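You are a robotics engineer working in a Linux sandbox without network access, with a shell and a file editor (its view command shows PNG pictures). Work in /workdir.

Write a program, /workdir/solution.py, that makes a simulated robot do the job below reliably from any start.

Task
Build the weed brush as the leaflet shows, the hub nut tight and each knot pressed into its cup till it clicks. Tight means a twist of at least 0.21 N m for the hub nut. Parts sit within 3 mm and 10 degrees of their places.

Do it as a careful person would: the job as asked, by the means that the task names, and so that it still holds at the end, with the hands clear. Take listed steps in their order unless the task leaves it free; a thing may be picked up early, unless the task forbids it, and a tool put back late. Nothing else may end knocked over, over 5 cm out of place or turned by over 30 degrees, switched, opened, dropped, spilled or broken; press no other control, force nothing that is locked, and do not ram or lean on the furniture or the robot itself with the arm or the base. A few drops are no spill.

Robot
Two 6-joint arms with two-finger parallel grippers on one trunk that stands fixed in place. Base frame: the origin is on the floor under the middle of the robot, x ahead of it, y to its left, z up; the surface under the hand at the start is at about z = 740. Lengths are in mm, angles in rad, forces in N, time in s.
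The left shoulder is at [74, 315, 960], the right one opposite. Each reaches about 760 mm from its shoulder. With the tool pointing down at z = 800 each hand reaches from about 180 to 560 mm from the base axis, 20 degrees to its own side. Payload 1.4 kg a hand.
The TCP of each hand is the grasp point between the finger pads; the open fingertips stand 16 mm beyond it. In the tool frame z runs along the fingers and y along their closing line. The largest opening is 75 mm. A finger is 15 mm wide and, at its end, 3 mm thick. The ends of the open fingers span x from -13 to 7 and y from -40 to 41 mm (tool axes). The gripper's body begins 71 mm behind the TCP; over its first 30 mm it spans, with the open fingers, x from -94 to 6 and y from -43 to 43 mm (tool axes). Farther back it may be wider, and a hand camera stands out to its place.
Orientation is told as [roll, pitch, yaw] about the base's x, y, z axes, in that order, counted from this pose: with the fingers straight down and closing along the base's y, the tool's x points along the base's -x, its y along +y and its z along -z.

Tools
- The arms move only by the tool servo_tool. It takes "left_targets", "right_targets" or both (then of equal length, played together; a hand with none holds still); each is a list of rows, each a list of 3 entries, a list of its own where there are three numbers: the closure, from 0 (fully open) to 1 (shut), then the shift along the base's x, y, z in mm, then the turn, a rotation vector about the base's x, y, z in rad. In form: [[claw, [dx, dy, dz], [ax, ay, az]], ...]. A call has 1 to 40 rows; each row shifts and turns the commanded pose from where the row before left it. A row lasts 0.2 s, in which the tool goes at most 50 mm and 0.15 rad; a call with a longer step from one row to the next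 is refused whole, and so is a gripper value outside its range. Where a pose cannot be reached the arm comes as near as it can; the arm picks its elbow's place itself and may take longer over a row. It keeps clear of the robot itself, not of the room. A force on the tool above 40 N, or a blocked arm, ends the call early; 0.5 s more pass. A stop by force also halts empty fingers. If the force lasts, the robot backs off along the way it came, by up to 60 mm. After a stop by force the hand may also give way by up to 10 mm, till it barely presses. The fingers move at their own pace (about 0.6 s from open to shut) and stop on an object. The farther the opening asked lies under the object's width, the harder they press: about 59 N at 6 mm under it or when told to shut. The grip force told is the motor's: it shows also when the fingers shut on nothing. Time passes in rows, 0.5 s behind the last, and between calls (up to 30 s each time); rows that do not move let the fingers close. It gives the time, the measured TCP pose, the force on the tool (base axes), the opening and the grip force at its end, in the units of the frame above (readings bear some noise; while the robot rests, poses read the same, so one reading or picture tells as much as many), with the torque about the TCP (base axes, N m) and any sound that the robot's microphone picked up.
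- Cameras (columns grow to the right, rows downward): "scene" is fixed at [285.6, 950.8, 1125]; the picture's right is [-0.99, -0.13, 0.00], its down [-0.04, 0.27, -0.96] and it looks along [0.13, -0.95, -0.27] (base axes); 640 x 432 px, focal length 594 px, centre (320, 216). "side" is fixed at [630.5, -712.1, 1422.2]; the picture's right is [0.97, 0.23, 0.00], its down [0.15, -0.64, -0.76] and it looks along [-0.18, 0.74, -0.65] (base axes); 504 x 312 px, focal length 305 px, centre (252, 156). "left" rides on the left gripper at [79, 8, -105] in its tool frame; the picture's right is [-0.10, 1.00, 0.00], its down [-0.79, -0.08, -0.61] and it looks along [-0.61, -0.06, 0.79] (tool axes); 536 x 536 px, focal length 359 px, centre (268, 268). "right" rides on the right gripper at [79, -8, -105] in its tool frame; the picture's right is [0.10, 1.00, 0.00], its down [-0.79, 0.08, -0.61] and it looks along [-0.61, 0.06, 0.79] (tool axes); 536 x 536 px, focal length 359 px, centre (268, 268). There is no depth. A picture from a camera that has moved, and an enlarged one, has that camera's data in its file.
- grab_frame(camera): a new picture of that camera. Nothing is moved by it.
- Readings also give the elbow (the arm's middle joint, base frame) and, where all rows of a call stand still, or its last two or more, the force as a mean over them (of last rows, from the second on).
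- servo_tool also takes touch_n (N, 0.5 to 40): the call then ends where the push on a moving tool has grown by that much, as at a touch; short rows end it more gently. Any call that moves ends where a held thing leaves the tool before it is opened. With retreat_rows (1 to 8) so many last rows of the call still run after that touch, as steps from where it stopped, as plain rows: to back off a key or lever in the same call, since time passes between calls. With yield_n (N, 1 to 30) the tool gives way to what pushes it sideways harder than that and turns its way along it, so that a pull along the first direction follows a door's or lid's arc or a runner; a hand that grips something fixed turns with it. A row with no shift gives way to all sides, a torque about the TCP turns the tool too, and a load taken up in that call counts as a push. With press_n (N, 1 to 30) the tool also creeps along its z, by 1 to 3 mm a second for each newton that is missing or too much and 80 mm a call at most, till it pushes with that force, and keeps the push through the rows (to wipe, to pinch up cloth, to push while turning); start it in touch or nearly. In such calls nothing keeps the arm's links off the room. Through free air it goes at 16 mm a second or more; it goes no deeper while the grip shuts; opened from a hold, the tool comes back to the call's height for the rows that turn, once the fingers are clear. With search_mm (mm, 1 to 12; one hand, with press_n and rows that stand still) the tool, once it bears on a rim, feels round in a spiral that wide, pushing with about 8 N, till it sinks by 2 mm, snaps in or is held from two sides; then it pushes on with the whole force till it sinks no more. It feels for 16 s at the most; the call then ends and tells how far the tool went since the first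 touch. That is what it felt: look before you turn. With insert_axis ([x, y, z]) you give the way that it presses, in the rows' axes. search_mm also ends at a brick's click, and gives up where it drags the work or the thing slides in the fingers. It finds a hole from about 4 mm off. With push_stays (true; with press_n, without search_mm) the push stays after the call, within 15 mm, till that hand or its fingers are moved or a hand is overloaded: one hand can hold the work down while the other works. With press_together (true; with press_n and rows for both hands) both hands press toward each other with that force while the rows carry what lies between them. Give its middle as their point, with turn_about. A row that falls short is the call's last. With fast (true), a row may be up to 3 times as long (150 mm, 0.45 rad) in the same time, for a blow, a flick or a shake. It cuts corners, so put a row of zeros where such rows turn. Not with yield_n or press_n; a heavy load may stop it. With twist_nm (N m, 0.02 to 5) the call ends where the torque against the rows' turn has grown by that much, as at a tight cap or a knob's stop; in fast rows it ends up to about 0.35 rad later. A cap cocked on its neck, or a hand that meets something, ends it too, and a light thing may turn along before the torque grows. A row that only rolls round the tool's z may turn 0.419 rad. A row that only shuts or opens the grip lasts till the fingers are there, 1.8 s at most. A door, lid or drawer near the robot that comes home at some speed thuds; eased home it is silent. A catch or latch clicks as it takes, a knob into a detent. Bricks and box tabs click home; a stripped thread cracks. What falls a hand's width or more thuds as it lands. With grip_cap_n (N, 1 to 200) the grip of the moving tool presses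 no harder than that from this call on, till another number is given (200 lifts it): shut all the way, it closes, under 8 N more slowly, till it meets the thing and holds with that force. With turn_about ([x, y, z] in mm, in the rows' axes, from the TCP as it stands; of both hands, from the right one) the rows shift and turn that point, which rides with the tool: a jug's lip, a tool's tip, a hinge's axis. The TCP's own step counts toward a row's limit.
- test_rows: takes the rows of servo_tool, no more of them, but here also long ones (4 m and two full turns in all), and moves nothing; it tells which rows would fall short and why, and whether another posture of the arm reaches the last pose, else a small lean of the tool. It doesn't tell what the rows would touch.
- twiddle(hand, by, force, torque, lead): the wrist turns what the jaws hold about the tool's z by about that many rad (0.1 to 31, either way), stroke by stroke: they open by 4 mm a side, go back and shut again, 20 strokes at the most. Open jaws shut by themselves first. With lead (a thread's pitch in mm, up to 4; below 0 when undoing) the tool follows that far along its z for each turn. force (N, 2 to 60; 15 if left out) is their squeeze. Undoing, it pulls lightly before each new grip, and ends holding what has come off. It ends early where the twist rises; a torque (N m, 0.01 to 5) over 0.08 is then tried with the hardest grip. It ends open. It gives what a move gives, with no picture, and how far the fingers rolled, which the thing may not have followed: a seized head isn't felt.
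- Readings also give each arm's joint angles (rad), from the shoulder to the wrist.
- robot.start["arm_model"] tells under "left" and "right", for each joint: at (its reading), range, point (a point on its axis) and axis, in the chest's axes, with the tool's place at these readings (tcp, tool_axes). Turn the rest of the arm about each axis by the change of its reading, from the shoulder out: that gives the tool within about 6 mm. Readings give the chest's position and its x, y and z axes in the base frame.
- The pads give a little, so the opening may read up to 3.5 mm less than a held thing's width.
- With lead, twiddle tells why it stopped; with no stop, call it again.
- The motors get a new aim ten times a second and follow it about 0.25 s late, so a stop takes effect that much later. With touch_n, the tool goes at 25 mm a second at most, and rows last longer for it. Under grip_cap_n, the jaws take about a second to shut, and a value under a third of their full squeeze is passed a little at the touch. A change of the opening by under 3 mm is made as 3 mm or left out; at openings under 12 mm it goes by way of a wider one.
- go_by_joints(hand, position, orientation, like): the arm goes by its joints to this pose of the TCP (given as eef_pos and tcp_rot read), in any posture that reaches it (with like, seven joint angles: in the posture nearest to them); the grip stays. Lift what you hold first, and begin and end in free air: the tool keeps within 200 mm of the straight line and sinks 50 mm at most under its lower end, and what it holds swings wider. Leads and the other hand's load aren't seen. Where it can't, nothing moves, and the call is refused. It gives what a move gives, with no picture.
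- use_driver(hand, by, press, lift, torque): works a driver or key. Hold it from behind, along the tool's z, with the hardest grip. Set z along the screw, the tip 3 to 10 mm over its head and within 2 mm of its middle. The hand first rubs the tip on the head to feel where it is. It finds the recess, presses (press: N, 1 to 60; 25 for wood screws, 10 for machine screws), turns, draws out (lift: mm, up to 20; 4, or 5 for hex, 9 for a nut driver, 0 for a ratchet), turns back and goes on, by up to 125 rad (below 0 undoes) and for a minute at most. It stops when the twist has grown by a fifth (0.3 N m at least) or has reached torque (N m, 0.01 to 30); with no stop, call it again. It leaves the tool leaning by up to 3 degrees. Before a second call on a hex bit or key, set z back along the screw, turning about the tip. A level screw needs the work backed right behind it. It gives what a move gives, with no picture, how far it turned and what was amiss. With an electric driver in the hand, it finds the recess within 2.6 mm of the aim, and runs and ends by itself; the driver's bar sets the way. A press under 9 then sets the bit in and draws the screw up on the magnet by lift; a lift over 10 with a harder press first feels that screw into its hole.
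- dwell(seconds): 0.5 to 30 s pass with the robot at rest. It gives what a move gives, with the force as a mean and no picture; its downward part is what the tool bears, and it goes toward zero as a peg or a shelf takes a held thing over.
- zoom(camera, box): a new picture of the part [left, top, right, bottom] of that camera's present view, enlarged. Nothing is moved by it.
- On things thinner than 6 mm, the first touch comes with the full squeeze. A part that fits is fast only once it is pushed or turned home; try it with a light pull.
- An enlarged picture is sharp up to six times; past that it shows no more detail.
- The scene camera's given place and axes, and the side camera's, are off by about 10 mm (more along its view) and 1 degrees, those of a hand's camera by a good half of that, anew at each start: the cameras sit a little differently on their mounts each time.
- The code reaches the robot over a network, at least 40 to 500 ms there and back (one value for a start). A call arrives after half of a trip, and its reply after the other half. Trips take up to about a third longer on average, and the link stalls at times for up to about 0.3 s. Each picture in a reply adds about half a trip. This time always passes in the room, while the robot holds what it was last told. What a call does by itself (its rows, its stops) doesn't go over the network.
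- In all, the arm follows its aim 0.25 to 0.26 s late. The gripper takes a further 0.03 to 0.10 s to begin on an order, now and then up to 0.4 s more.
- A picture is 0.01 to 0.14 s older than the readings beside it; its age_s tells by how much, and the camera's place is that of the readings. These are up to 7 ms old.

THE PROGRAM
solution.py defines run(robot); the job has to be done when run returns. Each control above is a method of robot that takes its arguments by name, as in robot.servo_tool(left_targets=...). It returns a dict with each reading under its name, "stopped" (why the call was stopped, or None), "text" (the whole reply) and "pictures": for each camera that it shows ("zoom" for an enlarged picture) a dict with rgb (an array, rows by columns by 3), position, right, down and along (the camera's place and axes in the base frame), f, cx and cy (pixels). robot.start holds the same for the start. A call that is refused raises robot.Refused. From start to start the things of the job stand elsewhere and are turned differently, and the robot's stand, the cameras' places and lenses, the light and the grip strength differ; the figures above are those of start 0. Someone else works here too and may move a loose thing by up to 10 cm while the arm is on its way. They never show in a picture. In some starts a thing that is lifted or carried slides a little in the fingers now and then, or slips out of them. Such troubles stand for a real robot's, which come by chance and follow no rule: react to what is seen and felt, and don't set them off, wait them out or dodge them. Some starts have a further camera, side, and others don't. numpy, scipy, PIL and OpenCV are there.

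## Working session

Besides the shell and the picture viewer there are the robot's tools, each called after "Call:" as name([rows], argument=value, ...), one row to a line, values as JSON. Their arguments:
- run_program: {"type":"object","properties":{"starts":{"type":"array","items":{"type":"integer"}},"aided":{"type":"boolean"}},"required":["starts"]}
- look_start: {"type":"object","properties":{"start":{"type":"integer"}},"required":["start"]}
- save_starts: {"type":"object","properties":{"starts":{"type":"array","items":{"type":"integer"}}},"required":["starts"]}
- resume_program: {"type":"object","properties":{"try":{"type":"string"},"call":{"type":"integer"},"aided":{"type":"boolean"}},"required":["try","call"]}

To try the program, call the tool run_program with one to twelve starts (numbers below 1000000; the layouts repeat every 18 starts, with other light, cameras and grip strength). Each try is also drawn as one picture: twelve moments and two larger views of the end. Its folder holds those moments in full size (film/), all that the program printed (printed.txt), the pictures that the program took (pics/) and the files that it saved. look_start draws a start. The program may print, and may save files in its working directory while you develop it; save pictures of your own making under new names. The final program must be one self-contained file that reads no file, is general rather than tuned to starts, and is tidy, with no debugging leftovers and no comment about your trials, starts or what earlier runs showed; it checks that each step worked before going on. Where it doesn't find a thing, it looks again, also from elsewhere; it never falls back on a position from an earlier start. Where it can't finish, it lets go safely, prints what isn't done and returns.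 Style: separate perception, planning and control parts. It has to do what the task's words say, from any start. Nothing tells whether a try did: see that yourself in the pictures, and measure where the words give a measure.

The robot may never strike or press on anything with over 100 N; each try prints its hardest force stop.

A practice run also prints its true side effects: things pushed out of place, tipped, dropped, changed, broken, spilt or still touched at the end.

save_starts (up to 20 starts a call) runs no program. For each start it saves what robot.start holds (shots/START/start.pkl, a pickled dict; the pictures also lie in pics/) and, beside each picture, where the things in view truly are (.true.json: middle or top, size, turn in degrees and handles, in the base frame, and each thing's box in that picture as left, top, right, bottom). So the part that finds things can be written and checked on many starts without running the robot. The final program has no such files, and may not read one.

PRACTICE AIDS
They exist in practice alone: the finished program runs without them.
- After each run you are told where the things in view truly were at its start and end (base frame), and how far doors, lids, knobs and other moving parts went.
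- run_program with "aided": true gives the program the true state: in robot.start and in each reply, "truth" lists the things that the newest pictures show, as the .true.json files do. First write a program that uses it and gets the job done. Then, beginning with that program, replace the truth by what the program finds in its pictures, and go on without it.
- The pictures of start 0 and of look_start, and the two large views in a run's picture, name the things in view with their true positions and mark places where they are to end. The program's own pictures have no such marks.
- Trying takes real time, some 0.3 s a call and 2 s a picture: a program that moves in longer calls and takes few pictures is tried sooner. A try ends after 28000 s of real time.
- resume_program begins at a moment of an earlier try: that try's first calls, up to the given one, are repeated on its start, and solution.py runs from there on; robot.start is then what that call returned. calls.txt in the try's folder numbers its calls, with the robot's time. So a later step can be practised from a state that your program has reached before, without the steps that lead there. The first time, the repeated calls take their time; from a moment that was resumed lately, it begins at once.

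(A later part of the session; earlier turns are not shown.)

```bash
cd /workdir && wc -l src/*.py dev/devtools.py && cat src/10_base.py src/15_bench.py
```

```text
   265 src/10_base.py
   145 src/15_bench.py
   384 src/20_view.py
   511 src/30_parts.py
    61 src/40_plan.py
   315 src/45_grips.py
   165 src/50_moves.py
   201 src/60_control.py
   141 src/70_scout.py
   341 src/80_job.py
   106 dev/devtools.py
  2635 total
"""Builds the weed brush: drive hub, hub nut, then six white, six brown and six black knots.

The file has five parts: geometry, perception, planning, control and the job itself.
Lengths are in mm and angles in rad. Poses are 4 x 4 matrices in the base frame.
"""
import copy
import functools
import itertools
from dataclasses import dataclass, replace

import cv2
import numpy as np
from scipy import ndimage
from scipy.optimize import least_squares, minimize
from scipy.spatial.distance import cdist
from scipy.spatial.transform import Rotation

# ======================================================================================
# Geometry: the parts' dimensions, poses and the arms' kinematics
# ======================================================================================

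DEG = np.pi / 180
UP = np.array([0.0, 0.0, 1.0])
HANDS = ("left", "right")
SIDE = {"left": 1.0, "right": -1.0}

BOARD_Z = 749.0
BOARD_THICKNESS = 9.0
CUP_TOP = 22.0           # over the board
CUP_HEIGHT = 13.0
CUP_DEPTH = 11.5
HUB_DEPTH = 12.5         # of the seated hub's foot under the cups' rims
THREAD_LENGTH = 8.0      # that the nut travels
THREAD_PITCH = 1.25
NUT_DEPTH = 7.5          # that the nut slides down the spindle before it meets the thread
CUP_RADIUS = 12.6
DISC_RADIUS = 118.0
SPINDLE_TOP = 40.0       # over the board
_angles = np.r_[np.arange(6) * 60 + 30, np.arange(12) * 30] * DEG
_radii = np.r_[[56.0] * 6, [101.0] * 12]
CUPS = np.c_[_radii * np.cos(_angles), _radii * np.sin(_angles), np.zeros(18)]
CUP_COLOURS = ["white"] * 6 + ["brown", "black"] * 6

# The board's frame has its origin over the spindle, level with the cups' rims; x points to the leaflet.
RACK_THICKNESS = 12.0
RACKS = np.array([[-35.4, side * 251.0, RACK_THICKNESS - CUP_TOP] for side in (1, -1)])
RACK_HALF = np.array([78.0, 74.0])
HOLES = np.array([rack + [x, y, 0] for rack in RACKS for x in (-60, 0, 60) for y in (-56, 0, 56)])
MARKS = np.r_[CUPS, HOLES]
BOARD_LOW, BOARD_HIGH = np.array([-180.0, -425.0]), np.array([128.0, 425.0])

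PEG = np.array([88.0, 88.0])

# Outlines of the parts, which are all round: (height over the foot, radius).
OUTLINES = {"knot": np.array([[0, 7], [24, 7], [61, 12.5]]),
            "hub": np.array([[0, 22], [15, 22.0]]),
            "nut": np.array([[0, 15], [21, 15.0]])}
COLOURS = ("white", "brown", "black")
COUNTS = {"hub": 1, "nut": 1, "knot": len(CUPS)}

FULL_OPENING = 75.0
FINGER_TIP = 16.0        # beyond the TCP


def unit(v):
    v = np.asarray(v, float)
    return v / np.maximum(np.linalg.norm(v, axis=-1, keepdims=True), 1e-9)


def turn(vector):
    """Rotation matrix of a rotation vector."""
    return Rotation.from_rotvec(vector).as_matrix()


def turn_vector(matrix):
    return Rotation.from_matrix(matrix).as_rotvec()


def turn_between(first, second):
    """The angles between poses' orientations."""
    return np.arccos(np.clip(((first[..., :3, :3] * second[..., :3, :3]).sum((-1, -2)) - 1) / 2, -1, 1))


def about(axis, angle):
    """Rotation matrices about the x, y or z axis (0, 1, 2) for an array of angles."""
    angle = np.asarray(angle, float)
    i, j = (axis + 1) % 3, (axis + 2) % 3
    matrix = np.zeros(angle.shape + (3, 3))
    matrix[..., axis, axis] = 1
    matrix[..., i, i] = matrix[..., j, j] = np.cos(angle)
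    matrix[..., j, i] = np.sin(angle)
    matrix[..., i, j] = -np.sin(angle)
    return matrix


def pose(rotation, position):
    rotation, position = np.asarray(rotation, float), np.asarray(position, float)
    shape = np.broadcast_shapes(rotation.shape[:-2], position.shape[:-1])
    matrix = np.zeros(shape + (4, 4))
    matrix[..., :3, :3], matrix[..., :3, 3], matrix[..., 3, 3] = rotation, position, 1
    return matrix


def inverse(matrix):
    return np.linalg.inv(matrix)


def carry(matrix, points):
    """Points given in a frame, expressed in that frame's parent."""
    return np.asarray(points, float) @ matrix[:3, :3].T + matrix[:3, 3]


def shifted(matrix, shift):
    matrix = matrix.copy()
    matrix[..., :3, 3] += shift
    return matrix


def nudged(matrix, step, pivot):
    """A pose turned by step[:3] about a pivot and shifted by step[3:]."""
    rotation = turn(step[:3])
    return pose(rotation, pivot - rotation @ pivot + step[3:]) @ matrix


def across(axis):
    """Two unit vectors square to an axis and to each other."""
    first = unit(np.cross(axis, UP if abs(axis[2]) < 0.9 else [1.0, 0.0, 0.0]))
    return first, np.cross(axis, first)


def wrap(angle, period=2 * np.pi):
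    return (angle + period / 2) % period - period / 2


def leaning(heading, lean=0.0, roll=0.0, tip=0.0):
    """Tool orientation: fingers down, leant toward a heading, tipped sideways and rolled."""
    return about(2, heading) @ about(1, np.pi - np.asarray(lean)) @ about(0, tip) @ about(2, roll)


class Linkage:
    """Closed-form kinematics of an arm.

    The angles are: heading, shoulder, elbow, wrist pitch, wrist tip and roll.
    """

    def __init__(self, model, chest):
        point = np.array(model["point"]) + chest
        axis, at = np.array(model["axis"]), model["at"]
        self.base = np.array([point[0, 0], point[0, 1], point[1, 2]])
        self.shoulder = np.linalg.norm((point[1] - point[0])[:2])
        self.upper = np.linalg.norm(point[3] - point[1])
        forearm = point[4] - point[3]
        self.fore = np.linalg.norm(forearm)
        self.bend = at[1] + at[3] - np.arccos(forearm[2] / self.fore)
        to_axis = point[5] - point[4]
        link = to_axis - unit(axis[5]) * (to_axis @ unit(axis[5]))
        self.wrist = np.linalg.norm(link)
        self.hand = np.array(model["tool_axes"]) @ (model["tcp"] + chest - point[4] - link)
        ranges = np.array(model["range"])[[0, 1, 3, 4, 5, 6]]
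        ranges[0] = np.sort(ranges[0] * axis[0, 2])
        ranges[2, 0] = self.bend
        ranges[4] -= ranges[4].mean()
        self.low, self.high = ranges.T

    def _plane(self, q):
        """Elbow, wrist and flange as (out, up) in the arm's plane."""
        slopes = [q[..., 1], q[..., 1] + q[..., 2] - self.bend, q[..., 1:4].sum(-1)]
        steps = [length * np.stack([np.sin(slope), np.cos(slope)], -1)
                 for length, slope in zip((self.upper, self.fore, self.wrist), slopes)]
        return np.cumsum(steps, axis=0) + [self.shoulder, 0]

    def joints_at(self, q):
        """Places of the elbow, the wrist and the flange."""
        plane = self._plane(q)
        out = plane[..., 0]
        return self.base + np.stack([out * np.cos(q[..., 0]), out * np.sin(q[..., 0]), plane[..., 1]], -1)

    def forward(self, q):
        rotation = about(2, q[..., 0]) @ about(1, q[..., 1:4].sum(-1)) @ about(0, q[..., 4]) @ about(2, q[..., 5])
        return pose(rotation, self.joints_at(q)[2] + rotation @ self.hand)

    def solve(self, tool):
        """Angles for tool poses; a pose out of reach gets an elbow angle under its range."""
        rotation = tool[..., :3, :3]
        flange = tool[..., :3, 3] - rotation @ self.hand - self.base
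        heading = np.arctan2(flange[..., 1], flange[..., 0])
        local = about(2, -heading) @ rotation
        slope = np.arctan2(local[..., 0, 2], local[..., 2, 2]) % (2 * np.pi)
        out = np.hypot(flange[..., 0], flange[..., 1]) - self.shoulder - self.wrist * np.sin(slope)
        up = flange[..., 2] - self.wrist * np.cos(slope)
        cosine = (out ** 2 + up ** 2 - self.upper ** 2 - self.fore ** 2) / (2 * self.upper * self.fore)
        knee = np.arccos(np.clip(cosine, -1, 1))
        shoulder = np.arctan2(out, up) - np.arctan2(self.fore * np.sin(knee), self.upper + self.fore * np.cos(knee))
        elbow = knee + self.bend
        return np.stack([heading, shoulder, elbow - np.maximum(cosine - 1, 0), slope - shoulder - elbow,
                         -np.arcsin(np.clip(local[..., 1, 2], -1, 1)),
                         np.arctan2(local[..., 1, 0], local[..., 1, 1])], -1)

    def slack(self, q):
        """Distance of the tightest joint from its end; a nearly straight elbow counts as an end."""
        spare = np.array([0, 0, 0.3, 0, 0.3, 0])
        return np.minimum(q - self.low - spare, self.high - q - spare).min(-1)

    def loads(self, q):
        """Gravity's lever on each joint, in arm lengths, about its usual value."""
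        elbow, wrist, flange = self._plane(q)[..., 0]
        slope = q[..., 1:4].sum(-1)
        mass = about(1, slope) @ about(0, q[..., 4]) @ about(2, q[..., 5]) @ (self.hand * [1, 1, 0.5])
        hand = flange + mass[..., 0]
        zero = np.zeros_like(hand)
        return np.stack([zero, (elbow + wrist + hand) / 1000 - 1, (wrist + hand - 2 * elbow) / 500 - 1,
                         (hand - wrist) / 150, -np.cos(slope) * mass[..., 1] / 80, zero], -1)


class ArmModel:
    """An arm's true pose from its readings: the trunk's tilt, joint offsets, sag and the camera's mount."""

    def __init__(self, hand, start):
        self.hand = hand
        self.linkage = Linkage(start["arm_model"][hand], np.array(start["chest position"]))
        self.told_mount = inverse(told_tool(start, hand)) @ told_camera(start["pictures"][hand])
        self.mount = self.told_mount.copy()
        self.stand = np.eye(4)
        self.offset, self.sag, self.shift = np.zeros(6), np.zeros(6), np.zeros(3)

    def true_tool(self, told):
        linkage = self.linkage
        drift = 100 * (linkage.solve(shifted(linkage.forward(told), self.shift / 100)) - told)
        return self.stand @ linkage.forward(told + drift + self.offset + self.sag * linkage.loads(told))

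    def rough_angles(self, tool):
        true = self.linkage.solve(shifted(inverse(self.stand) @ tool, -self.shift)) - self.offset
        return true - self.sag * self.linkage.loads(true)

    def angles_for(self, tool):
        """The readings at which the tool truly has this pose."""
        aim = tool
        for _ in range(3):
            miss = (tool - self.true_tool(self.rough_angles(aim)))[..., :3, 3]
            aim = shifted(aim, np.clip(miss, -3, 3))
        return self.rough_angles(aim)

    def slack(self, tool):
        return self.linkage.slack(self.rough_angles(tool))

    def heading_to(self, point):
        return np.arctan2(point[1] - self.linkage.base[1], point[0] - self.linkage.base[0])


def told_tool(reply, hand):
    rotation = Rotation.from_euler("xyz", reply[hand + "_tcp_rot"]).as_matrix()
    return pose(rotation @ np.diag([-1.0, 1.0, -1.0]), reply[hand + "_eef_pos"])


def told_camera(picture):
    u, _, v = np.linalg.svd(np.array([picture["right"], picture["down"], picture["along"]]).T)
    return pose(u @ v, picture["position"])


def poses_between(first, second, count):
    """Poses along the straight line and the shortest turn from one pose to another."""
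    share = np.linspace(0, 1, count)[:, None]
    rotation = turn(share * turn_vector(second[:3, :3] @ first[:3, :3].T)) @ first[:3, :3]
    return pose(rotation, first[:3, 3] + share * (second[:3, 3] - first[:3, 3]))



# ---- the parts and the bench as solids -----------------------------------------------

def corner_distance(*gaps):
    """Signed distance to a solid, from the signed gaps to its faces along square directions."""
    return np.sqrt(sum(np.maximum(gap, 0) ** 2 for gap in gaps)) + np.minimum(functools.reduce(np.maximum, gaps), 0)


def round_distance(shape, foot, axis, points):
    """Signed distance of points from a round part."""
    heights, radii = OUTLINES[shape].T
    offset = points - foot
    height = offset @ axis
    radius = np.sqrt(np.maximum((offset ** 2).sum(-1) - height ** 2, 0))
    return corner_distance(radius - np.interp(height, heights, radii), abs(height - heights[-1] / 2) - heights[-1] / 2)


@dataclass(eq=False)
class Part:
    """A part where it was last seen. Its axis runs from its foot (a knot's ferrule) to its head."""
    shape: str
    foot: np.ndarray
    axis: np.ndarray
    colour: str = ""
    corner: np.ndarray = None    # the hub: direction of a corner of its hexagon
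    fitted: bool = False
    clearness: float = 0.0       # with which it last showed
    failures: int = 0
    tones: tuple = ()            # a knot: its colour against the wood's, in each picture

    @property
    def name(self):
        return f"{self.colour} {self.shape}".strip()

    @property
    def length(self):
        return OUTLINES[self.shape][-1, 0]

    @property
    def middle(self):
        return self.at(self.length / 2)

    def at(self, height):
        return self.foot + np.multiply.outer(height, self.axis)

    def distance(self, points):
        return round_distance(self.shape, self.foot, self.axis, points)

    def surface(self, step=8.0, around=10):
        """Points on the part's side."""
        heights = np.linspace(0, self.length, int(np.ceil(self.length / step)) + 1)
        angles = np.arange(around) * 2 * np.pi / around
        ring = np.c_[np.cos(angles), np.sin(angles)] @ np.array(across(self.axis))
        radii = np.interp(heights, *OUTLINES[self.shape].T)
        return (self.at(heights)[:, None] + radii[:, None, None] * ring).reshape(-1, 3)

    def moved(self, motion):
        """A copy that a rigid motion has carried along."""
        corner = None if self.corner is None else motion[:3, :3] @ self.corner
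        return replace(self, foot=carry(motion, self.foot), axis=motion[:3, :3] @ self.axis, corner=corner)


class Bench:
    """The board and the disc as they stand, and the parts that are not in a hand."""

    def __init__(self, board):
        self.board, self.disc = board, board.copy()
        self.parts = []

    @property
    def marks(self):
        return np.r_[carry(self.disc, CUPS), carry(self.board, HOLES)]

    def listed(self, shape):
        return [part for part in self.parts if part.shape == shape]

    def free_cups(self, colour):
        feet = [knot.foot for knot in self.listed("knot") if knot.fitted]
        return [cup for cup, place in enumerate(carry(self.disc, CUPS))
                if CUP_COLOURS[cup] == colour and all(np.linalg.norm(foot - place) > 25 for foot in feet)]

    def move_disc(self, motion):
        """Notes a motion of the disc, and with it of the parts that are fitted."""
        self.disc = motion @ self.disc
        self.parts = [part.moved(motion) if part.fitted else part for part in self.parts]

    def on_board(self, points):
        """Points in the board's axes: x, y and the height over the board."""
        local = carry(inverse(self.board), points)
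        return local[..., 0], local[..., 1], local[..., 2] + CUP_TOP

    def ground(self, points):
        """Signed distance from the table and the board."""
        x, y, z = self.on_board(points)
        middle, half = (BOARD_HIGH + BOARD_LOW) / 2, (BOARD_HIGH - BOARD_LOW) / 2
        return np.minimum(z + BOARD_THICKNESS, corner_distance(abs(x - middle[0]) - half[0], abs(y) - half[1], z))

    def fixture(self, points):
        """Signed distance from the racks, the pegs and the disc with its cups and spindle."""
        x, y, z = self.on_board(points)
        rack = corner_distance(abs(x - RACKS[0, 0]) - RACK_HALF[0], abs(abs(y) - RACKS[0, 1]) - RACK_HALF[1],
                               z - RACK_THICKNESS)
        peg = corner_distance(np.hypot(abs(x) - PEG[0], abs(y) - PEG[1]) - 4, z - 11)
        local = carry(inverse(self.disc), points)
        radius, angle = np.hypot(local[..., 0], local[..., 1]), np.arctan2(local[..., 1], local[..., 0])
        inner = radius < 78.5
        ring = np.where(inner, 56.0, 101.0)
        apart = np.where(inner, wrap(angle - np.pi / 6, np.pi / 3), wrap(angle, np.pi / 6))
        to_cup = np.sqrt(np.maximum(radius ** 2 + ring ** 2 - 2 * radius * ring * np.cos(apart), 0))
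        return functools.reduce(np.minimum, [
            rack, peg, corner_distance(radius - DISC_RADIUS, z - CUP_TOP + CUP_HEIGHT),
            corner_distance(to_cup - CUP_RADIUS, z - CUP_TOP), corner_distance(radius - 9, z - SPINDLE_TOP)])

    def surroundings(self, points):
        """Distance from the leaflet, from whatever lies beyond the board's ends, and from the robot's trunk."""
        x, y, z = self.on_board(points)
        leaflet = corner_distance((145 + 0.45 * z - x) / 1.1, abs(y) - 260, z - 260)
        beyond = corner_distance(455 + 0.15 * z - abs(y), z - 130)
        trunk = corner_distance(points[..., 0] - 155, abs(points[..., 1]) - 430, abs(points[..., 2] - 830) - 35)
        return functools.reduce(np.minimum, [leaflet, beyond, trunk])

    def support(self, points):
        """Signed distance from all that a part can rest on."""
        return np.minimum(self.ground(points), self.fixture(points))

    def level(self, points):
        """Height of the flat surface under points: the table, the board, a rack or the disc."""
        x, y, z = self.on_board(points)
        board = (x > BOARD_LOW[0]) & (x < BOARD_HIGH[0]) & (abs(y) < BOARD_HIGH[1])
        rack = (abs(x - RACKS[0, 0]) < RACK_HALF[0]) & (abs(abs(y) - RACKS[0, 1]) < RACK_HALF[1])
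        return BOARD_Z + np.select([np.hypot(x, y) < DISC_RADIUS, rack, board],
                                   [CUP_TOP - CUP_HEIGHT + 1, RACK_THICKNESS, 0], -BOARD_THICKNESS)

    def others(self, points, parts=None, reach=25.0):
        """Signed distance from some or all of the parts, up to a reach."""
        flat = points.reshape(-1, 3)
        distance = np.full(len(flat), reach)
        low, high = flat.min(0), flat.max(0)
        for part in self.parts if parts is None else parts:
            middle, radius = part.middle, part.length / 2 + 22 + reach
            if (middle + radius > low).all() and (middle - radius < high).all():
                near = np.flatnonzero(((flat - middle) ** 2).sum(1) < radius ** 2)
                distance[near] = np.minimum(distance[near], part.distance(flat[near]))
        return distance.reshape(points.shape[:-1])
```

```bash
cd /workdir && cat src/60_control.py
```

```text
# ======================================================================================
# Control: moving the hands and taking pictures
# ======================================================================================

STILL = [0.0, 0.0, 0.0]
ROW_TIME = 0.2
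FRICTION_LAG = np.array([0.07, 0.33, 0.21, 0.15, 0.03, 0.18]) * DEG


class Trouble(Exception):
    """A step that did not work out."""


class Rig:
    """The robot, its latest readings and its two hands."""

    def __init__(self, robot):
        self.robot, self.reply = robot, robot.start
        self.hands = {name: Hand(self, name) for name in HANDS}
        self.clicks = 0

    def servo(self, rows, **options):
        """Plays rows, given by hand name, in as many calls as they need; tells why they were stopped, if they were."""
        length = max(len(part) for part in rows.values())
        for first in range(0, length, 40):
            targets = {name + "_targets": (part + [[part[-1][0], STILL, STILL]] * (length - len(part)))[first:first + 40]
                       for name, part in rows.items()}
            try:
                self.reply = self.robot.servo_tool(**targets, **options)
            except self.robot.Refused as refusal:
                raise Trouble(f"a move was refused: {refusal}") from refusal
            self.clicks += "snap" in self.reply["text"]
            if self.reply["stopped"]:
                return self.reply["stopped"]
        return None


class Hand:
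    """One arm, commanded in true poses, and what it holds."""

    def __init__(self, rig, name):
        self.rig, self.name = rig, name
        self.model = ArmModel(name, rig.reply)
        self.finder = View(rig.reply["pictures"][name], self.model, FULL_OPENING)
        self.closure = 0.0
        self.lag = np.zeros(6)
        self.held = None     # a part, in the tool frame
        self.seat = None
        self.lost = None     # the part that last left the fingers, where it did so

    def reading(self, key):
        return self.rig.reply[f"{self.name}_{key}"]

    @property
    def angles(self):
        return self.model.linkage.solve(told_tool(self.rig.reply, self.name))

    @property
    def tool(self):
        return self.model.true_tool(self.angles)

    @property
    def opening(self):
        return self.reading("grip_width")

    @property
    def part(self):
        """The held part in the base frame."""
        return self.held.moved(self.tool)

    @property
    def balls(self):
        own = hand_balls(self.model, max(self.opening, FULL_OPENING * (1 - self.closure)))
        return np.r_[part_balls(self.held), own] if self.held else own

    @property
    def limb(self):
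        return limb_balls(self.model, self.tool, self.balls)

    def off(self, goal):
        """How far the TCP is from a pose."""
        return np.linalg.norm(goal[:3, 3] - self.tool[:3, 3])

    # ---- moves

    def play(self, rows, **options):
        """Plays rows and checks that nothing went amiss; tells whether a twist stopped them."""
        stopped = self.rig.servo({self.name: rows}, **options)
        if self.held and self.opening < self.seat.width - 10:
            self.lost, self.held = self.part, None
            raise Trouble(f"the {self.lost.name} slipped out of the {self.name} hand")
        if stopped and not ("twist_nm" in options and "torque" in stopped or "search_mm" in options):
            raise Trouble(f"the {self.name} hand was stopped: {stopped}")
        return bool(stopped)

    def still(self, count):
        return [[self.closure, STILL, STILL]] * count

    def led(self, path):
        """A path with each joint aimed ahead by as much as friction makes it trail."""
        lags = [self.lag]
        for step in np.diff(path, axis=0):
            lags.append(np.clip(lags[-1] + step, -FRICTION_LAG, FRICTION_LAG))
        self.lag = lags[-1]
        return path + lags

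    def rows(self, path, speed=1.0):
        """Eased rows along a fine path of joint readings that begins where the arm is."""
        linkage = self.model.linkage
        poses = linkage.forward(path)
        shifts = np.linalg.norm(np.diff(poses[:, :3, 3], axis=0), axis=1)
        effort = np.max([shifts / 42, turn_between(poses[1:], poses[:-1]) / 0.135,
                         np.abs(np.diff(path, axis=0)).max(1) / (9 * DEG)], axis=0)
        effort = np.r_[0, np.cumsum(effort / speed + 1e-6)]
        for count in itertools.count(int(np.ceil(effort[-1]))):
            pace = np.minimum(np.minimum(0.5 * (1 + np.arange(count)), 0.3 * (count - np.arange(count))), 1)
            if pace.sum() >= effort[-1]:
                break
        stops = np.r_[0, np.cumsum(pace)] * effort[-1] / pace.sum()
        poses = linkage.forward(self.led(np.stack([np.interp(stops, effort, joint) for joint in path.T], 1)))
        return [[self.closure, (b[:3, 3] - a[:3, 3]).tolist(), turn_vector(b[:3, :3] @ a[:3, :3].T).tolist()]
                for a, b in zip(poses, poses[1:])]

    def follow(self, path, speed=1.0, rest=0, **options):
        return self.play(self.rows(path, speed) + self.still(rest), **options)

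    def swing_path(self, *goals):
        """Joint readings along straight runs in joint space through true poses."""
        corners = [self.angles] + [self.model.angles_for(goal) for goal in goals]
        return np.concatenate([np.linspace(a, b, 25) for a, b in zip(corners, corners[1:])])

    def swing(self, *goals, **options):
        return self.follow(self.swing_path(*goals), **options)

    def trace(self, tools, **options):
        """Moves along closely spaced true poses that begin about where the tool is."""
        path = self.model.angles_for(tools)
        return self.follow(path + (self.angles - path[0]) * np.linspace(1, 0, len(path))[:, None], **options)

    def line(self, *goals, **options):
        """Moves the TCP along straight lines through true poses."""
        corners = [self.tool, *goals]
        return self.trace(np.concatenate([poses_between(a, b, 25) for a, b in zip(corners, corners[1:])]), **options)

    def pressing(self, force):
        """The options by which a move pushes truly straight down."""
        ends = self.model.linkage.forward(self.model.angles_for(np.array([self.tool, shifted(self.tool, -3 * UP)])))
        return {"press_n": force, "insert_axis": unit(ends[1, :3, 3] - ends[0, :3, 3]).tolist()}

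    def press(self, force, seconds):
        self.play(self.still(round(seconds / ROW_TIME)), **self.pressing(force))

    def unload(self):
        """Takes a push off."""
        for _ in range(3):
            self.press(1, 1.6)
            if self.reading("wrist_force")[2] < 4:
                break

    # ---- the fingers

    def set_opening(self, width):
        """The opening that the next rows ask for."""
        self.closure = float(np.clip(1 - width / FULL_OPENING, 0, 1))

    def grip(self, width):
        self.set_opening(width)
        self.play(self.still(2))

    def take(self, part, seat):
        """Shuts the fingers on a part; tells whether they hold it by that seat."""
        self.grip(0)
        if not -4 < self.opening - seat.width < 1.5:
            return False
        self.held, self.seat = between_pads(part.moved(inverse(self.tool)), seat), seat
        return True

    def release(self, spare=10):
        """Opens the fingers; gives the part where they leave it."""
        part, self.held = self.part, None
        self.grip(self.seat.width + spare)
        return part

    # ---- the camera

    def look(self):
        picture = self.rig.robot.grab_frame(camera=self.name)["pictures"][self.name]
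        return View(picture, self.model, self.opening)

    def look_closely(self, points, margin):
        """An enlarged picture that holds points, with a margin in mm round them."""
        view = self.finder
        view.place(self.tool @ self.model.mount)
        points = np.reshape(points, (-1, 3))
        pixels = view.project(points)
        spare = margin * max(view.scale_at(point) for point in points)
        half = np.clip(np.ptp(pixels, axis=0).max() / 2 + spare, view.size[0] / 12, view.size[0] / 2)
        middle = np.clip((pixels.min(0) + pixels.max(0)) / 2, half, view.size - half)
        box = [int(round(edge)) for edge in np.r_[middle - half, middle + half]]
        return View(self.rig.robot.zoom(camera=self.name, box=box)["pictures"]["zoom"], self.model, self.opening)
```

```bash
cd /workdir && cat src/80_job.py
```

```text
# ======================================================================================
# The job: picking up, handing over and setting down
# ======================================================================================

class Handler(Scout):
    """Moves parts from the bench to their places, and tidies up after a mishap."""

    def __init__(self, robot):
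        super().__init__(robot)
        self.missed = []         # where parts went missing

    def inspect(self, hand, part, grip):
        """Goes before a grip and looks at the part from close by; gives the grip as it must now be."""
        start = backed(grip.tool, APPROACH)
        hand.set_opening(grip.seat.width + 22)
        stands = [start]
        if part.shape != "knot" or part.failures:
            stands.insert(0, side_glance(self.bench, hand.model, start, part.middle, hand.balls))
        views, listed = [], replace(part)
        for stand in (stand for stand in stands if stand is not None):
            self.reach(hand, stand, rest=4)
            views.append(hand.look_closely(part.middle, 70))
        review(self.bench, views, spots_near(self.bench, listed.middle, 45))
        if part not in self.bench.parts:
            self.missed.append(listed.middle)
            raise Trouble(f"the {listed.name} is no longer where it was")
        if part.colour != listed.colour:
            raise Trouble(f"a closer look shows a {part.name}")
        grip = renewed_grip(self.bench, hand.model, part, grip)
        if grip is None:
            raise Trouble(f"the {part.name} cannot be taken as planned")
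        return grip

    def close_in(self, hand, part, grip):
        """Slides the fingers round a part and shuts them; backs away if they do not get it."""
        hand.set_opening(grip.opening)
        hand.line(backed(grip.tool, 45), backed(grip.tool, 28), speed=0.5)
        hand.line(backed(grip.tool, 18), speed=0.25)
        hand.line(grip.tool, speed=0.25)
        if hand.off(grip.tool) > 2:
            hand.line(grip.tool)
        if hand.off(grip.tool) > 4 or not hand.take(part, grip.seat):
            hand.grip(grip.opening)
            hand.line(backed(grip.tool, APPROACH), speed=0.6)
            return False
        return True

    def pick(self, part, grip):
        """Takes a part from the bench; gives the hand that holds it."""
        hand = self.hands[grip.hand]
        try:
            if not self.close_in(hand, part, self.inspect(hand, part, grip)):
                raise Trouble(f"the {hand.name} hand did not get hold of the {part.name}")
        finally:
            part.failures += not hand.held
        self.bench.parts.remove(part)
        hand.line(shifted(hand.tool, 17 * UP), speed=0.4)
        return hand

    def sight_held(self, holder, viewer, points=(), margin=25):
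        """Corrects a held part's pose by a picture from one of the hands, and gives that picture."""
        guess = holder.part
        view = viewer.look_closely([guess.foot, guess.at(guess.length), *points], margin)
        cue = Cues(view, guess.middle)
        if viewer is not holder:
            cue = cue.behind(gripper_bodies(holder.tool, holder.opening, 2))
        fit, clearness = seen_in_hand(guess, holder.seat.height, cue)
        if clearness > 0.3:
            holder.held = fit.moved(inverse(holder.tool))
        return view

    def hand_over(self, giver, seat, leans):
        """The other hand takes a held knot by a seat; leans are the costs of its leans for a grip by the head."""
        taker = self.partner(giver)
        angles = LEANS if seat is HEAD else SIDE_ON[seat][::4]
        costs = leans if seat is HEAD else abs(np.cos(angles))
        plan = plan_handover(self.bench, giver.model, taker.model, giver.held, giver.opening, seat, angles, costs)
        if plan is None:
            raise Trouble("the hands find no way to meet")
        self.reach(giver, plan.giver)
        taker.set_opening(plan.grip.opening)
        self.move(taker, backed(plan.grip.tool, APPROACH), rest=4)
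        for _ in range(2):
            self.sight_held(giver, taker)
            tools = grip_poses(giver.part, seat, np.arange(360) * DEG, plan.grip.angle)
            if self.close_in(taker, giver.part, replace(plan.grip, tool=tools[turn_between(tools, plan.grip.tool).argmin()])):
                giver.release(12)
                giver.line(backed(giver.tool, APPROACH))
                return taker
        raise Trouble(f"the {taker.name} hand did not get hold of the {giver.held.name}")

    def placing(self, hand, goal, hover, near=None):
        tool = best_placing(self.bench, hand.model, hand.held, goal, hand.opening, hover, near)
        if tool is None:
            raise Trouble(f"the {hand.name} hand cannot bring the {hand.held.name} to its place")
        return tool

    def aim(self, hand, goal):
        """Looks at the held part and the disc in one picture; gives the goal as that shows it."""
        view = self.sight_held(hand, hand, [goal.at(CUP_DEPTH)], 30 if goal.shape == "knot" else 65)
        motion = disc_motion(view, self.bench, [hand.part], 4.5)
        if motion is None:
            return goal
        self.bench.move_disc(motion)
        return goal.moved(motion)

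    def height_over(self, hand, goal):
        return hand.part.foot[2] - goal.foot[2]

    def enter(self, hand, goal, depth, hover, drive_home):
        """Lowers the held part into its place, which it enters at a depth over its goal, and drives it home."""
        self.reach(hand, shifted(self.placing(hand, goal, hover), hover * UP), rest=4)
        for twist in (0, 0, 0, 4, -4, 8, -8):
            goal = self.aim(hand, goal)
            twisted = goal.moved(nudged(np.eye(4), np.r_[twist * DEG * UP, 0, 0, 0], goal.foot))
            tool = self.placing(hand, twisted, hover, hand.tool)
            if turn_between(tool, hand.tool) > 9 * DEG:
                self.move(hand, shifted(tool, hover * UP), rest=4)
                continue
            hand.line(shifted(tool, (hover - 8) * UP), speed=0.3)
            hand.line(shifted(tool, (hover - 14) * UP), speed=0.2)
            hand.press(3, 1.6)
            if self.height_over(hand, goal) > depth - 3.5:
                hand.play(hand.still(5), search_mm=5, **hand.pressing(8))
            if self.height_over(hand, goal) < depth - 3.5 and drive_home(hand, goal):
                hand.held.fitted = True
                self.bench.parts.append(replace(hand.held, foot=goal.foot, axis=goal.axis))
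                self.let_go(hand)
                return
            hand.unload()
            overhang = self.height_over(hand, goal) - depth
            if abs(overhang) < 8:
                hand.held = hand.held.moved(pose(np.eye(3), -overhang * hand.held.axis))
            hand.line(shifted(hand.tool, (hover - self.height_over(hand, goal)) * UP), speed=0.5, rest=3)
        raise Trouble(f"the {hand.held.name} does not go into its place")

    def let_go(self, hand):
        """Takes the push off, opens the fingers and backs away."""
        hand.unload()
        part = hand.release()
        if not part.fitted:
            self.bench.parts.append(part)
        hand.line(backed(hand.tool, 28), speed=0.5)

    # ---- after a mishap

    def lay_down(self, hand):
        """Puts a held part on a free spot of the board."""
        hand.held = replace(hand.held, corner=None, failures=hand.held.failures + 1)
        for place in places_to_lay(self.bench, hand.held):
            tool = best_placing(self.bench, hand.model, hand.held, place.moved(pose(np.eye(3), 2 * UP)), hand.opening, 35)
            if tool is not None:
                self.reach(hand, shifted(tool, 35 * UP))
                hand.line(shifted(tool, 14 * UP), speed=0.4)
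                hand.press(2, 2.0)
                self.let_go(hand)
                return
        raise Trouble(f"there is no free spot for the {hand.held.name}")

    def draw_back(self, hand):
        """Takes a hand out of a tight place: a held part straight up, empty fingers along their length."""
        if hand.held and hand.held.fitted:
            hand.release()
        if min(*room(self.bench, hand.limb), gap_between(hand.limb, self.partner(hand).limb)) < 12:
            if not hand.held:
                hand.grip(max(hand.opening, hand.seat.width + 10 if hand.lost else 0))
            away = shifted(hand.tool, 25 * UP) if hand.held else backed(hand.tool, 45)
            if hand.model.slack(away) > 0:
                hand.line(away, speed=0.5)

    def tidy_up(self):
        """Gets both hands empty and clear, and looks for the parts that went missing."""
        hands = sorted(self.hands.values(), key=lambda hand: hand.held is not None)
        if hands[0].held:
            hands[0].release()
        for hand in hands:
            self.draw_back(hand)
            if hand.lost and not hand.lost.fitted:
                self.missed.append(hand.lost.middle)
            hand.lost = None
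        if hands[1].held:
            self.lay_down(hands[1])
        while self.missed:
            self.look_about(self.missed.pop())


# ======================================================================================
# The job: the steps of the leaflet
# ======================================================================================

FULL_THREAD = 2 * np.pi * THREAD_LENGTH / THREAD_PITCH
TIGHT = 0.21             # N m


class Job(Handler):
    def __init__(self, robot):
        super().__init__(robot)
        self.nut_turn = 0.0

    def carry_to(self, goal, seat, depth, hover):
        """Takes the hub or the nut to the spindle."""
        def is_down(hand, place):
            hand.press(5, 1.2)
            return self.height_over(hand, place) < 3.5

        if any(part.fitted for part in self.bench.listed(goal.shape)):
            return
        part = self.find(goal.shape)[0]
        grip = plan_carry(self.bench, self.models, part, goal, seat)
        if grip is None:
            raise Trouble(f"no hand can bring the {part.name} to its place")
        self.enter(self.pick(part, grip), goal, depth, hover, is_down)

    def fit_hub(self):
        self.carry_to(seated_hub(self.bench), HUB_RIM, HUB_DEPTH, 47)

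    def set_nut(self):
        self.carry_to(nut_at(self.bench, THREAD_LENGTH), NUT_HEAD, NUT_DEPTH, 27)

    def regrip_nut(self, hand, stroke):
        """Takes the nut anew at the beginning of a stroke; gives the stroke at the nut's present height."""
        height = np.clip(THREAD_LENGTH * (1 - self.nut_turn / FULL_THREAD), 0, THREAD_LENGTH)
        nut, = self.bench.listed("nut")
        nut.foot = nut_at(self.bench, height).foot
        stroke = shifted(stroke, height * UP)
        if hand.held:
            hand.release(16)
            hand.trace(stroke[max(turn_between(stroke, hand.tool).argmin(), 1)::-1])
            taken = hand.take(nut, NUT_HEAD)
        else:
            hand.set_opening(NUT_HEAD.width + 16)
            self.reach(hand, backed(stroke[0], APPROACH))
            taken = self.close_in(hand, nut, Grip(hand.name, NUT_HEAD, 0, stroke[0], NUT_HEAD.width + 16, 0))
        if not taken:
            raise Trouble("the fingers miss the nut")
        return stroke

    def turn_nut(self, hand, stroke, sense):
        """One stroke, clockwise for a sense of 1; tells whether the twist cut it short."""
        stroke = self.regrip_nut(hand, stroke[::sense])
        if sense > 0 and self.nut_turn < 2 * np.pi:
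            stroke = shifted(stroke, (hand.tool[2, 3] - stroke[0, 2, 3] - 5) * UP)
        stopped = hand.trace(stroke, twist_nm=0.15 if sense > 0 else 0.6)
        self.nut_turn += sense * STROKE_STEP * turn_between(stroke, hand.tool).argmin()
        return stopped

    def pull_tight(self, hand, stroke):
        """Turns the seated nut on by small steps till the twist is ample or grows no more; gives that twist."""
        twists = [0.0, 0.0]
        for tool in self.regrip_nut(hand, stroke)[1:10]:
            hand.follow(hand.swing_path(nudged(hand.tool, np.r_[-STROKE_STEP * UP, 0, 0, 0], hand.part.foot)), rest=4)
            twists.append(hand.reading("moment")[2])
            if twists[-1] > TIGHT + 0.15 or TIGHT < twists[-1] < twists[-3] + 0.04:
                break
        return max(twists)

    def tighten_nut(self):
        name, stroke = plan_strokes(self.bench, self.models)
        hand, jams = self.hands[name], 0
        if len(stroke) < 12:
            raise Trouble("no hand can turn the nut")
        while self.nut_turn < 1.6 * FULL_THREAD:
            if not self.turn_nut(hand, stroke, 1):
                jams = 0
            elif self.nut_turn < 0.7 * FULL_THREAD:
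                jams += 1
            elif self.pull_tight(hand, stroke) > TIGHT + 0.04:
                hand.release(16)
                hand.line(backed(hand.tool, 45), speed=0.5)
                return
            if jams > 2:
                break
        for _ in range(int(min(self.nut_turn, FULL_THREAD) / (STROKE_STEP * len(stroke))) + 2 if jams else 0):
            self.turn_nut(hand, stroke, -1)
        self.nut_turn = 0.0
        raise Trouble("the nut runs askew" if jams else "the nut does not take the thread")

    def fit_knot(self, colour, number):
        """Brings the count of pressed-in knots of a colour up to a number."""
        def clicks(hand, _):
            for force in (18, 24, 30):
                if self.rig.clicks == heard:
                    hand.press(force, 2.0)
            return self.rig.clicks > heard

        cups = self.bench.free_cups(colour)
        if CUP_COLOURS.count(colour) - len(cups) >= number:
            return
        errand = next_errand(self.bench, self.models, self.find("knot", colour), cups)
        if errand is None:
            raise Trouble(f"no hand can bring a {colour} knot to a cup")
        holder, heard = self.pick(errand.knot, errand.grip), self.rig.clicks
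        for seat in errand.passes:
            holder = self.hand_over(holder, seat, errand.leans)
        self.enter(holder, seated_knot(self.bench, errand.cup), CUP_DEPTH, 29, clicks)

    def steps(self):
        """What is to be done, in the leaflet's order."""
        return [("put the drive hub on", self.fit_hub), ("put the hub nut on", self.set_nut),
                ("tighten the hub nut", self.tighten_nut),
                ("look at the disc", lambda: self.check_disc(self.hands["left"]))] + [
            (f"press in {colour} knot {number}", functools.partial(self.fit_knot, colour, number))
            for colour in COLOURS for number in range(1, 7)]

    def persist(self, step):
        """Tries a step till it works, tidying up and looking anew in between; tells whether it did."""
        for attempt in range(9):
            try:
                self.tidy_up()
                if attempt % 3 == 2:
                    self.survey()
                step()
                return True
            except Trouble as trouble:
                print(f"Trouble: {trouble}.")
        return False

    def leave(self):
        """Puts down what is held and takes the hands away."""
        self.missed.clear()
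        for action in (self.tidy_up, *(functools.partial(self.send_home, hand) for hand in self.hands.values())):
            try:
                action()
            except Trouble as trouble:
                print(f"Trouble: {trouble}.")


def run(robot):
    job = Job(robot)
    try:
        job.prepare()
    except Trouble as trouble:
        print(f"Nothing is done: {trouble}.")
        return
    steps = job.steps()
    while steps and job.persist(steps[0][1]):
        del steps[0]
    job.leave()
    print("Not done: " + ", ".join(name for name, _ in steps) + "." if steps else "The weed brush is built.")
```

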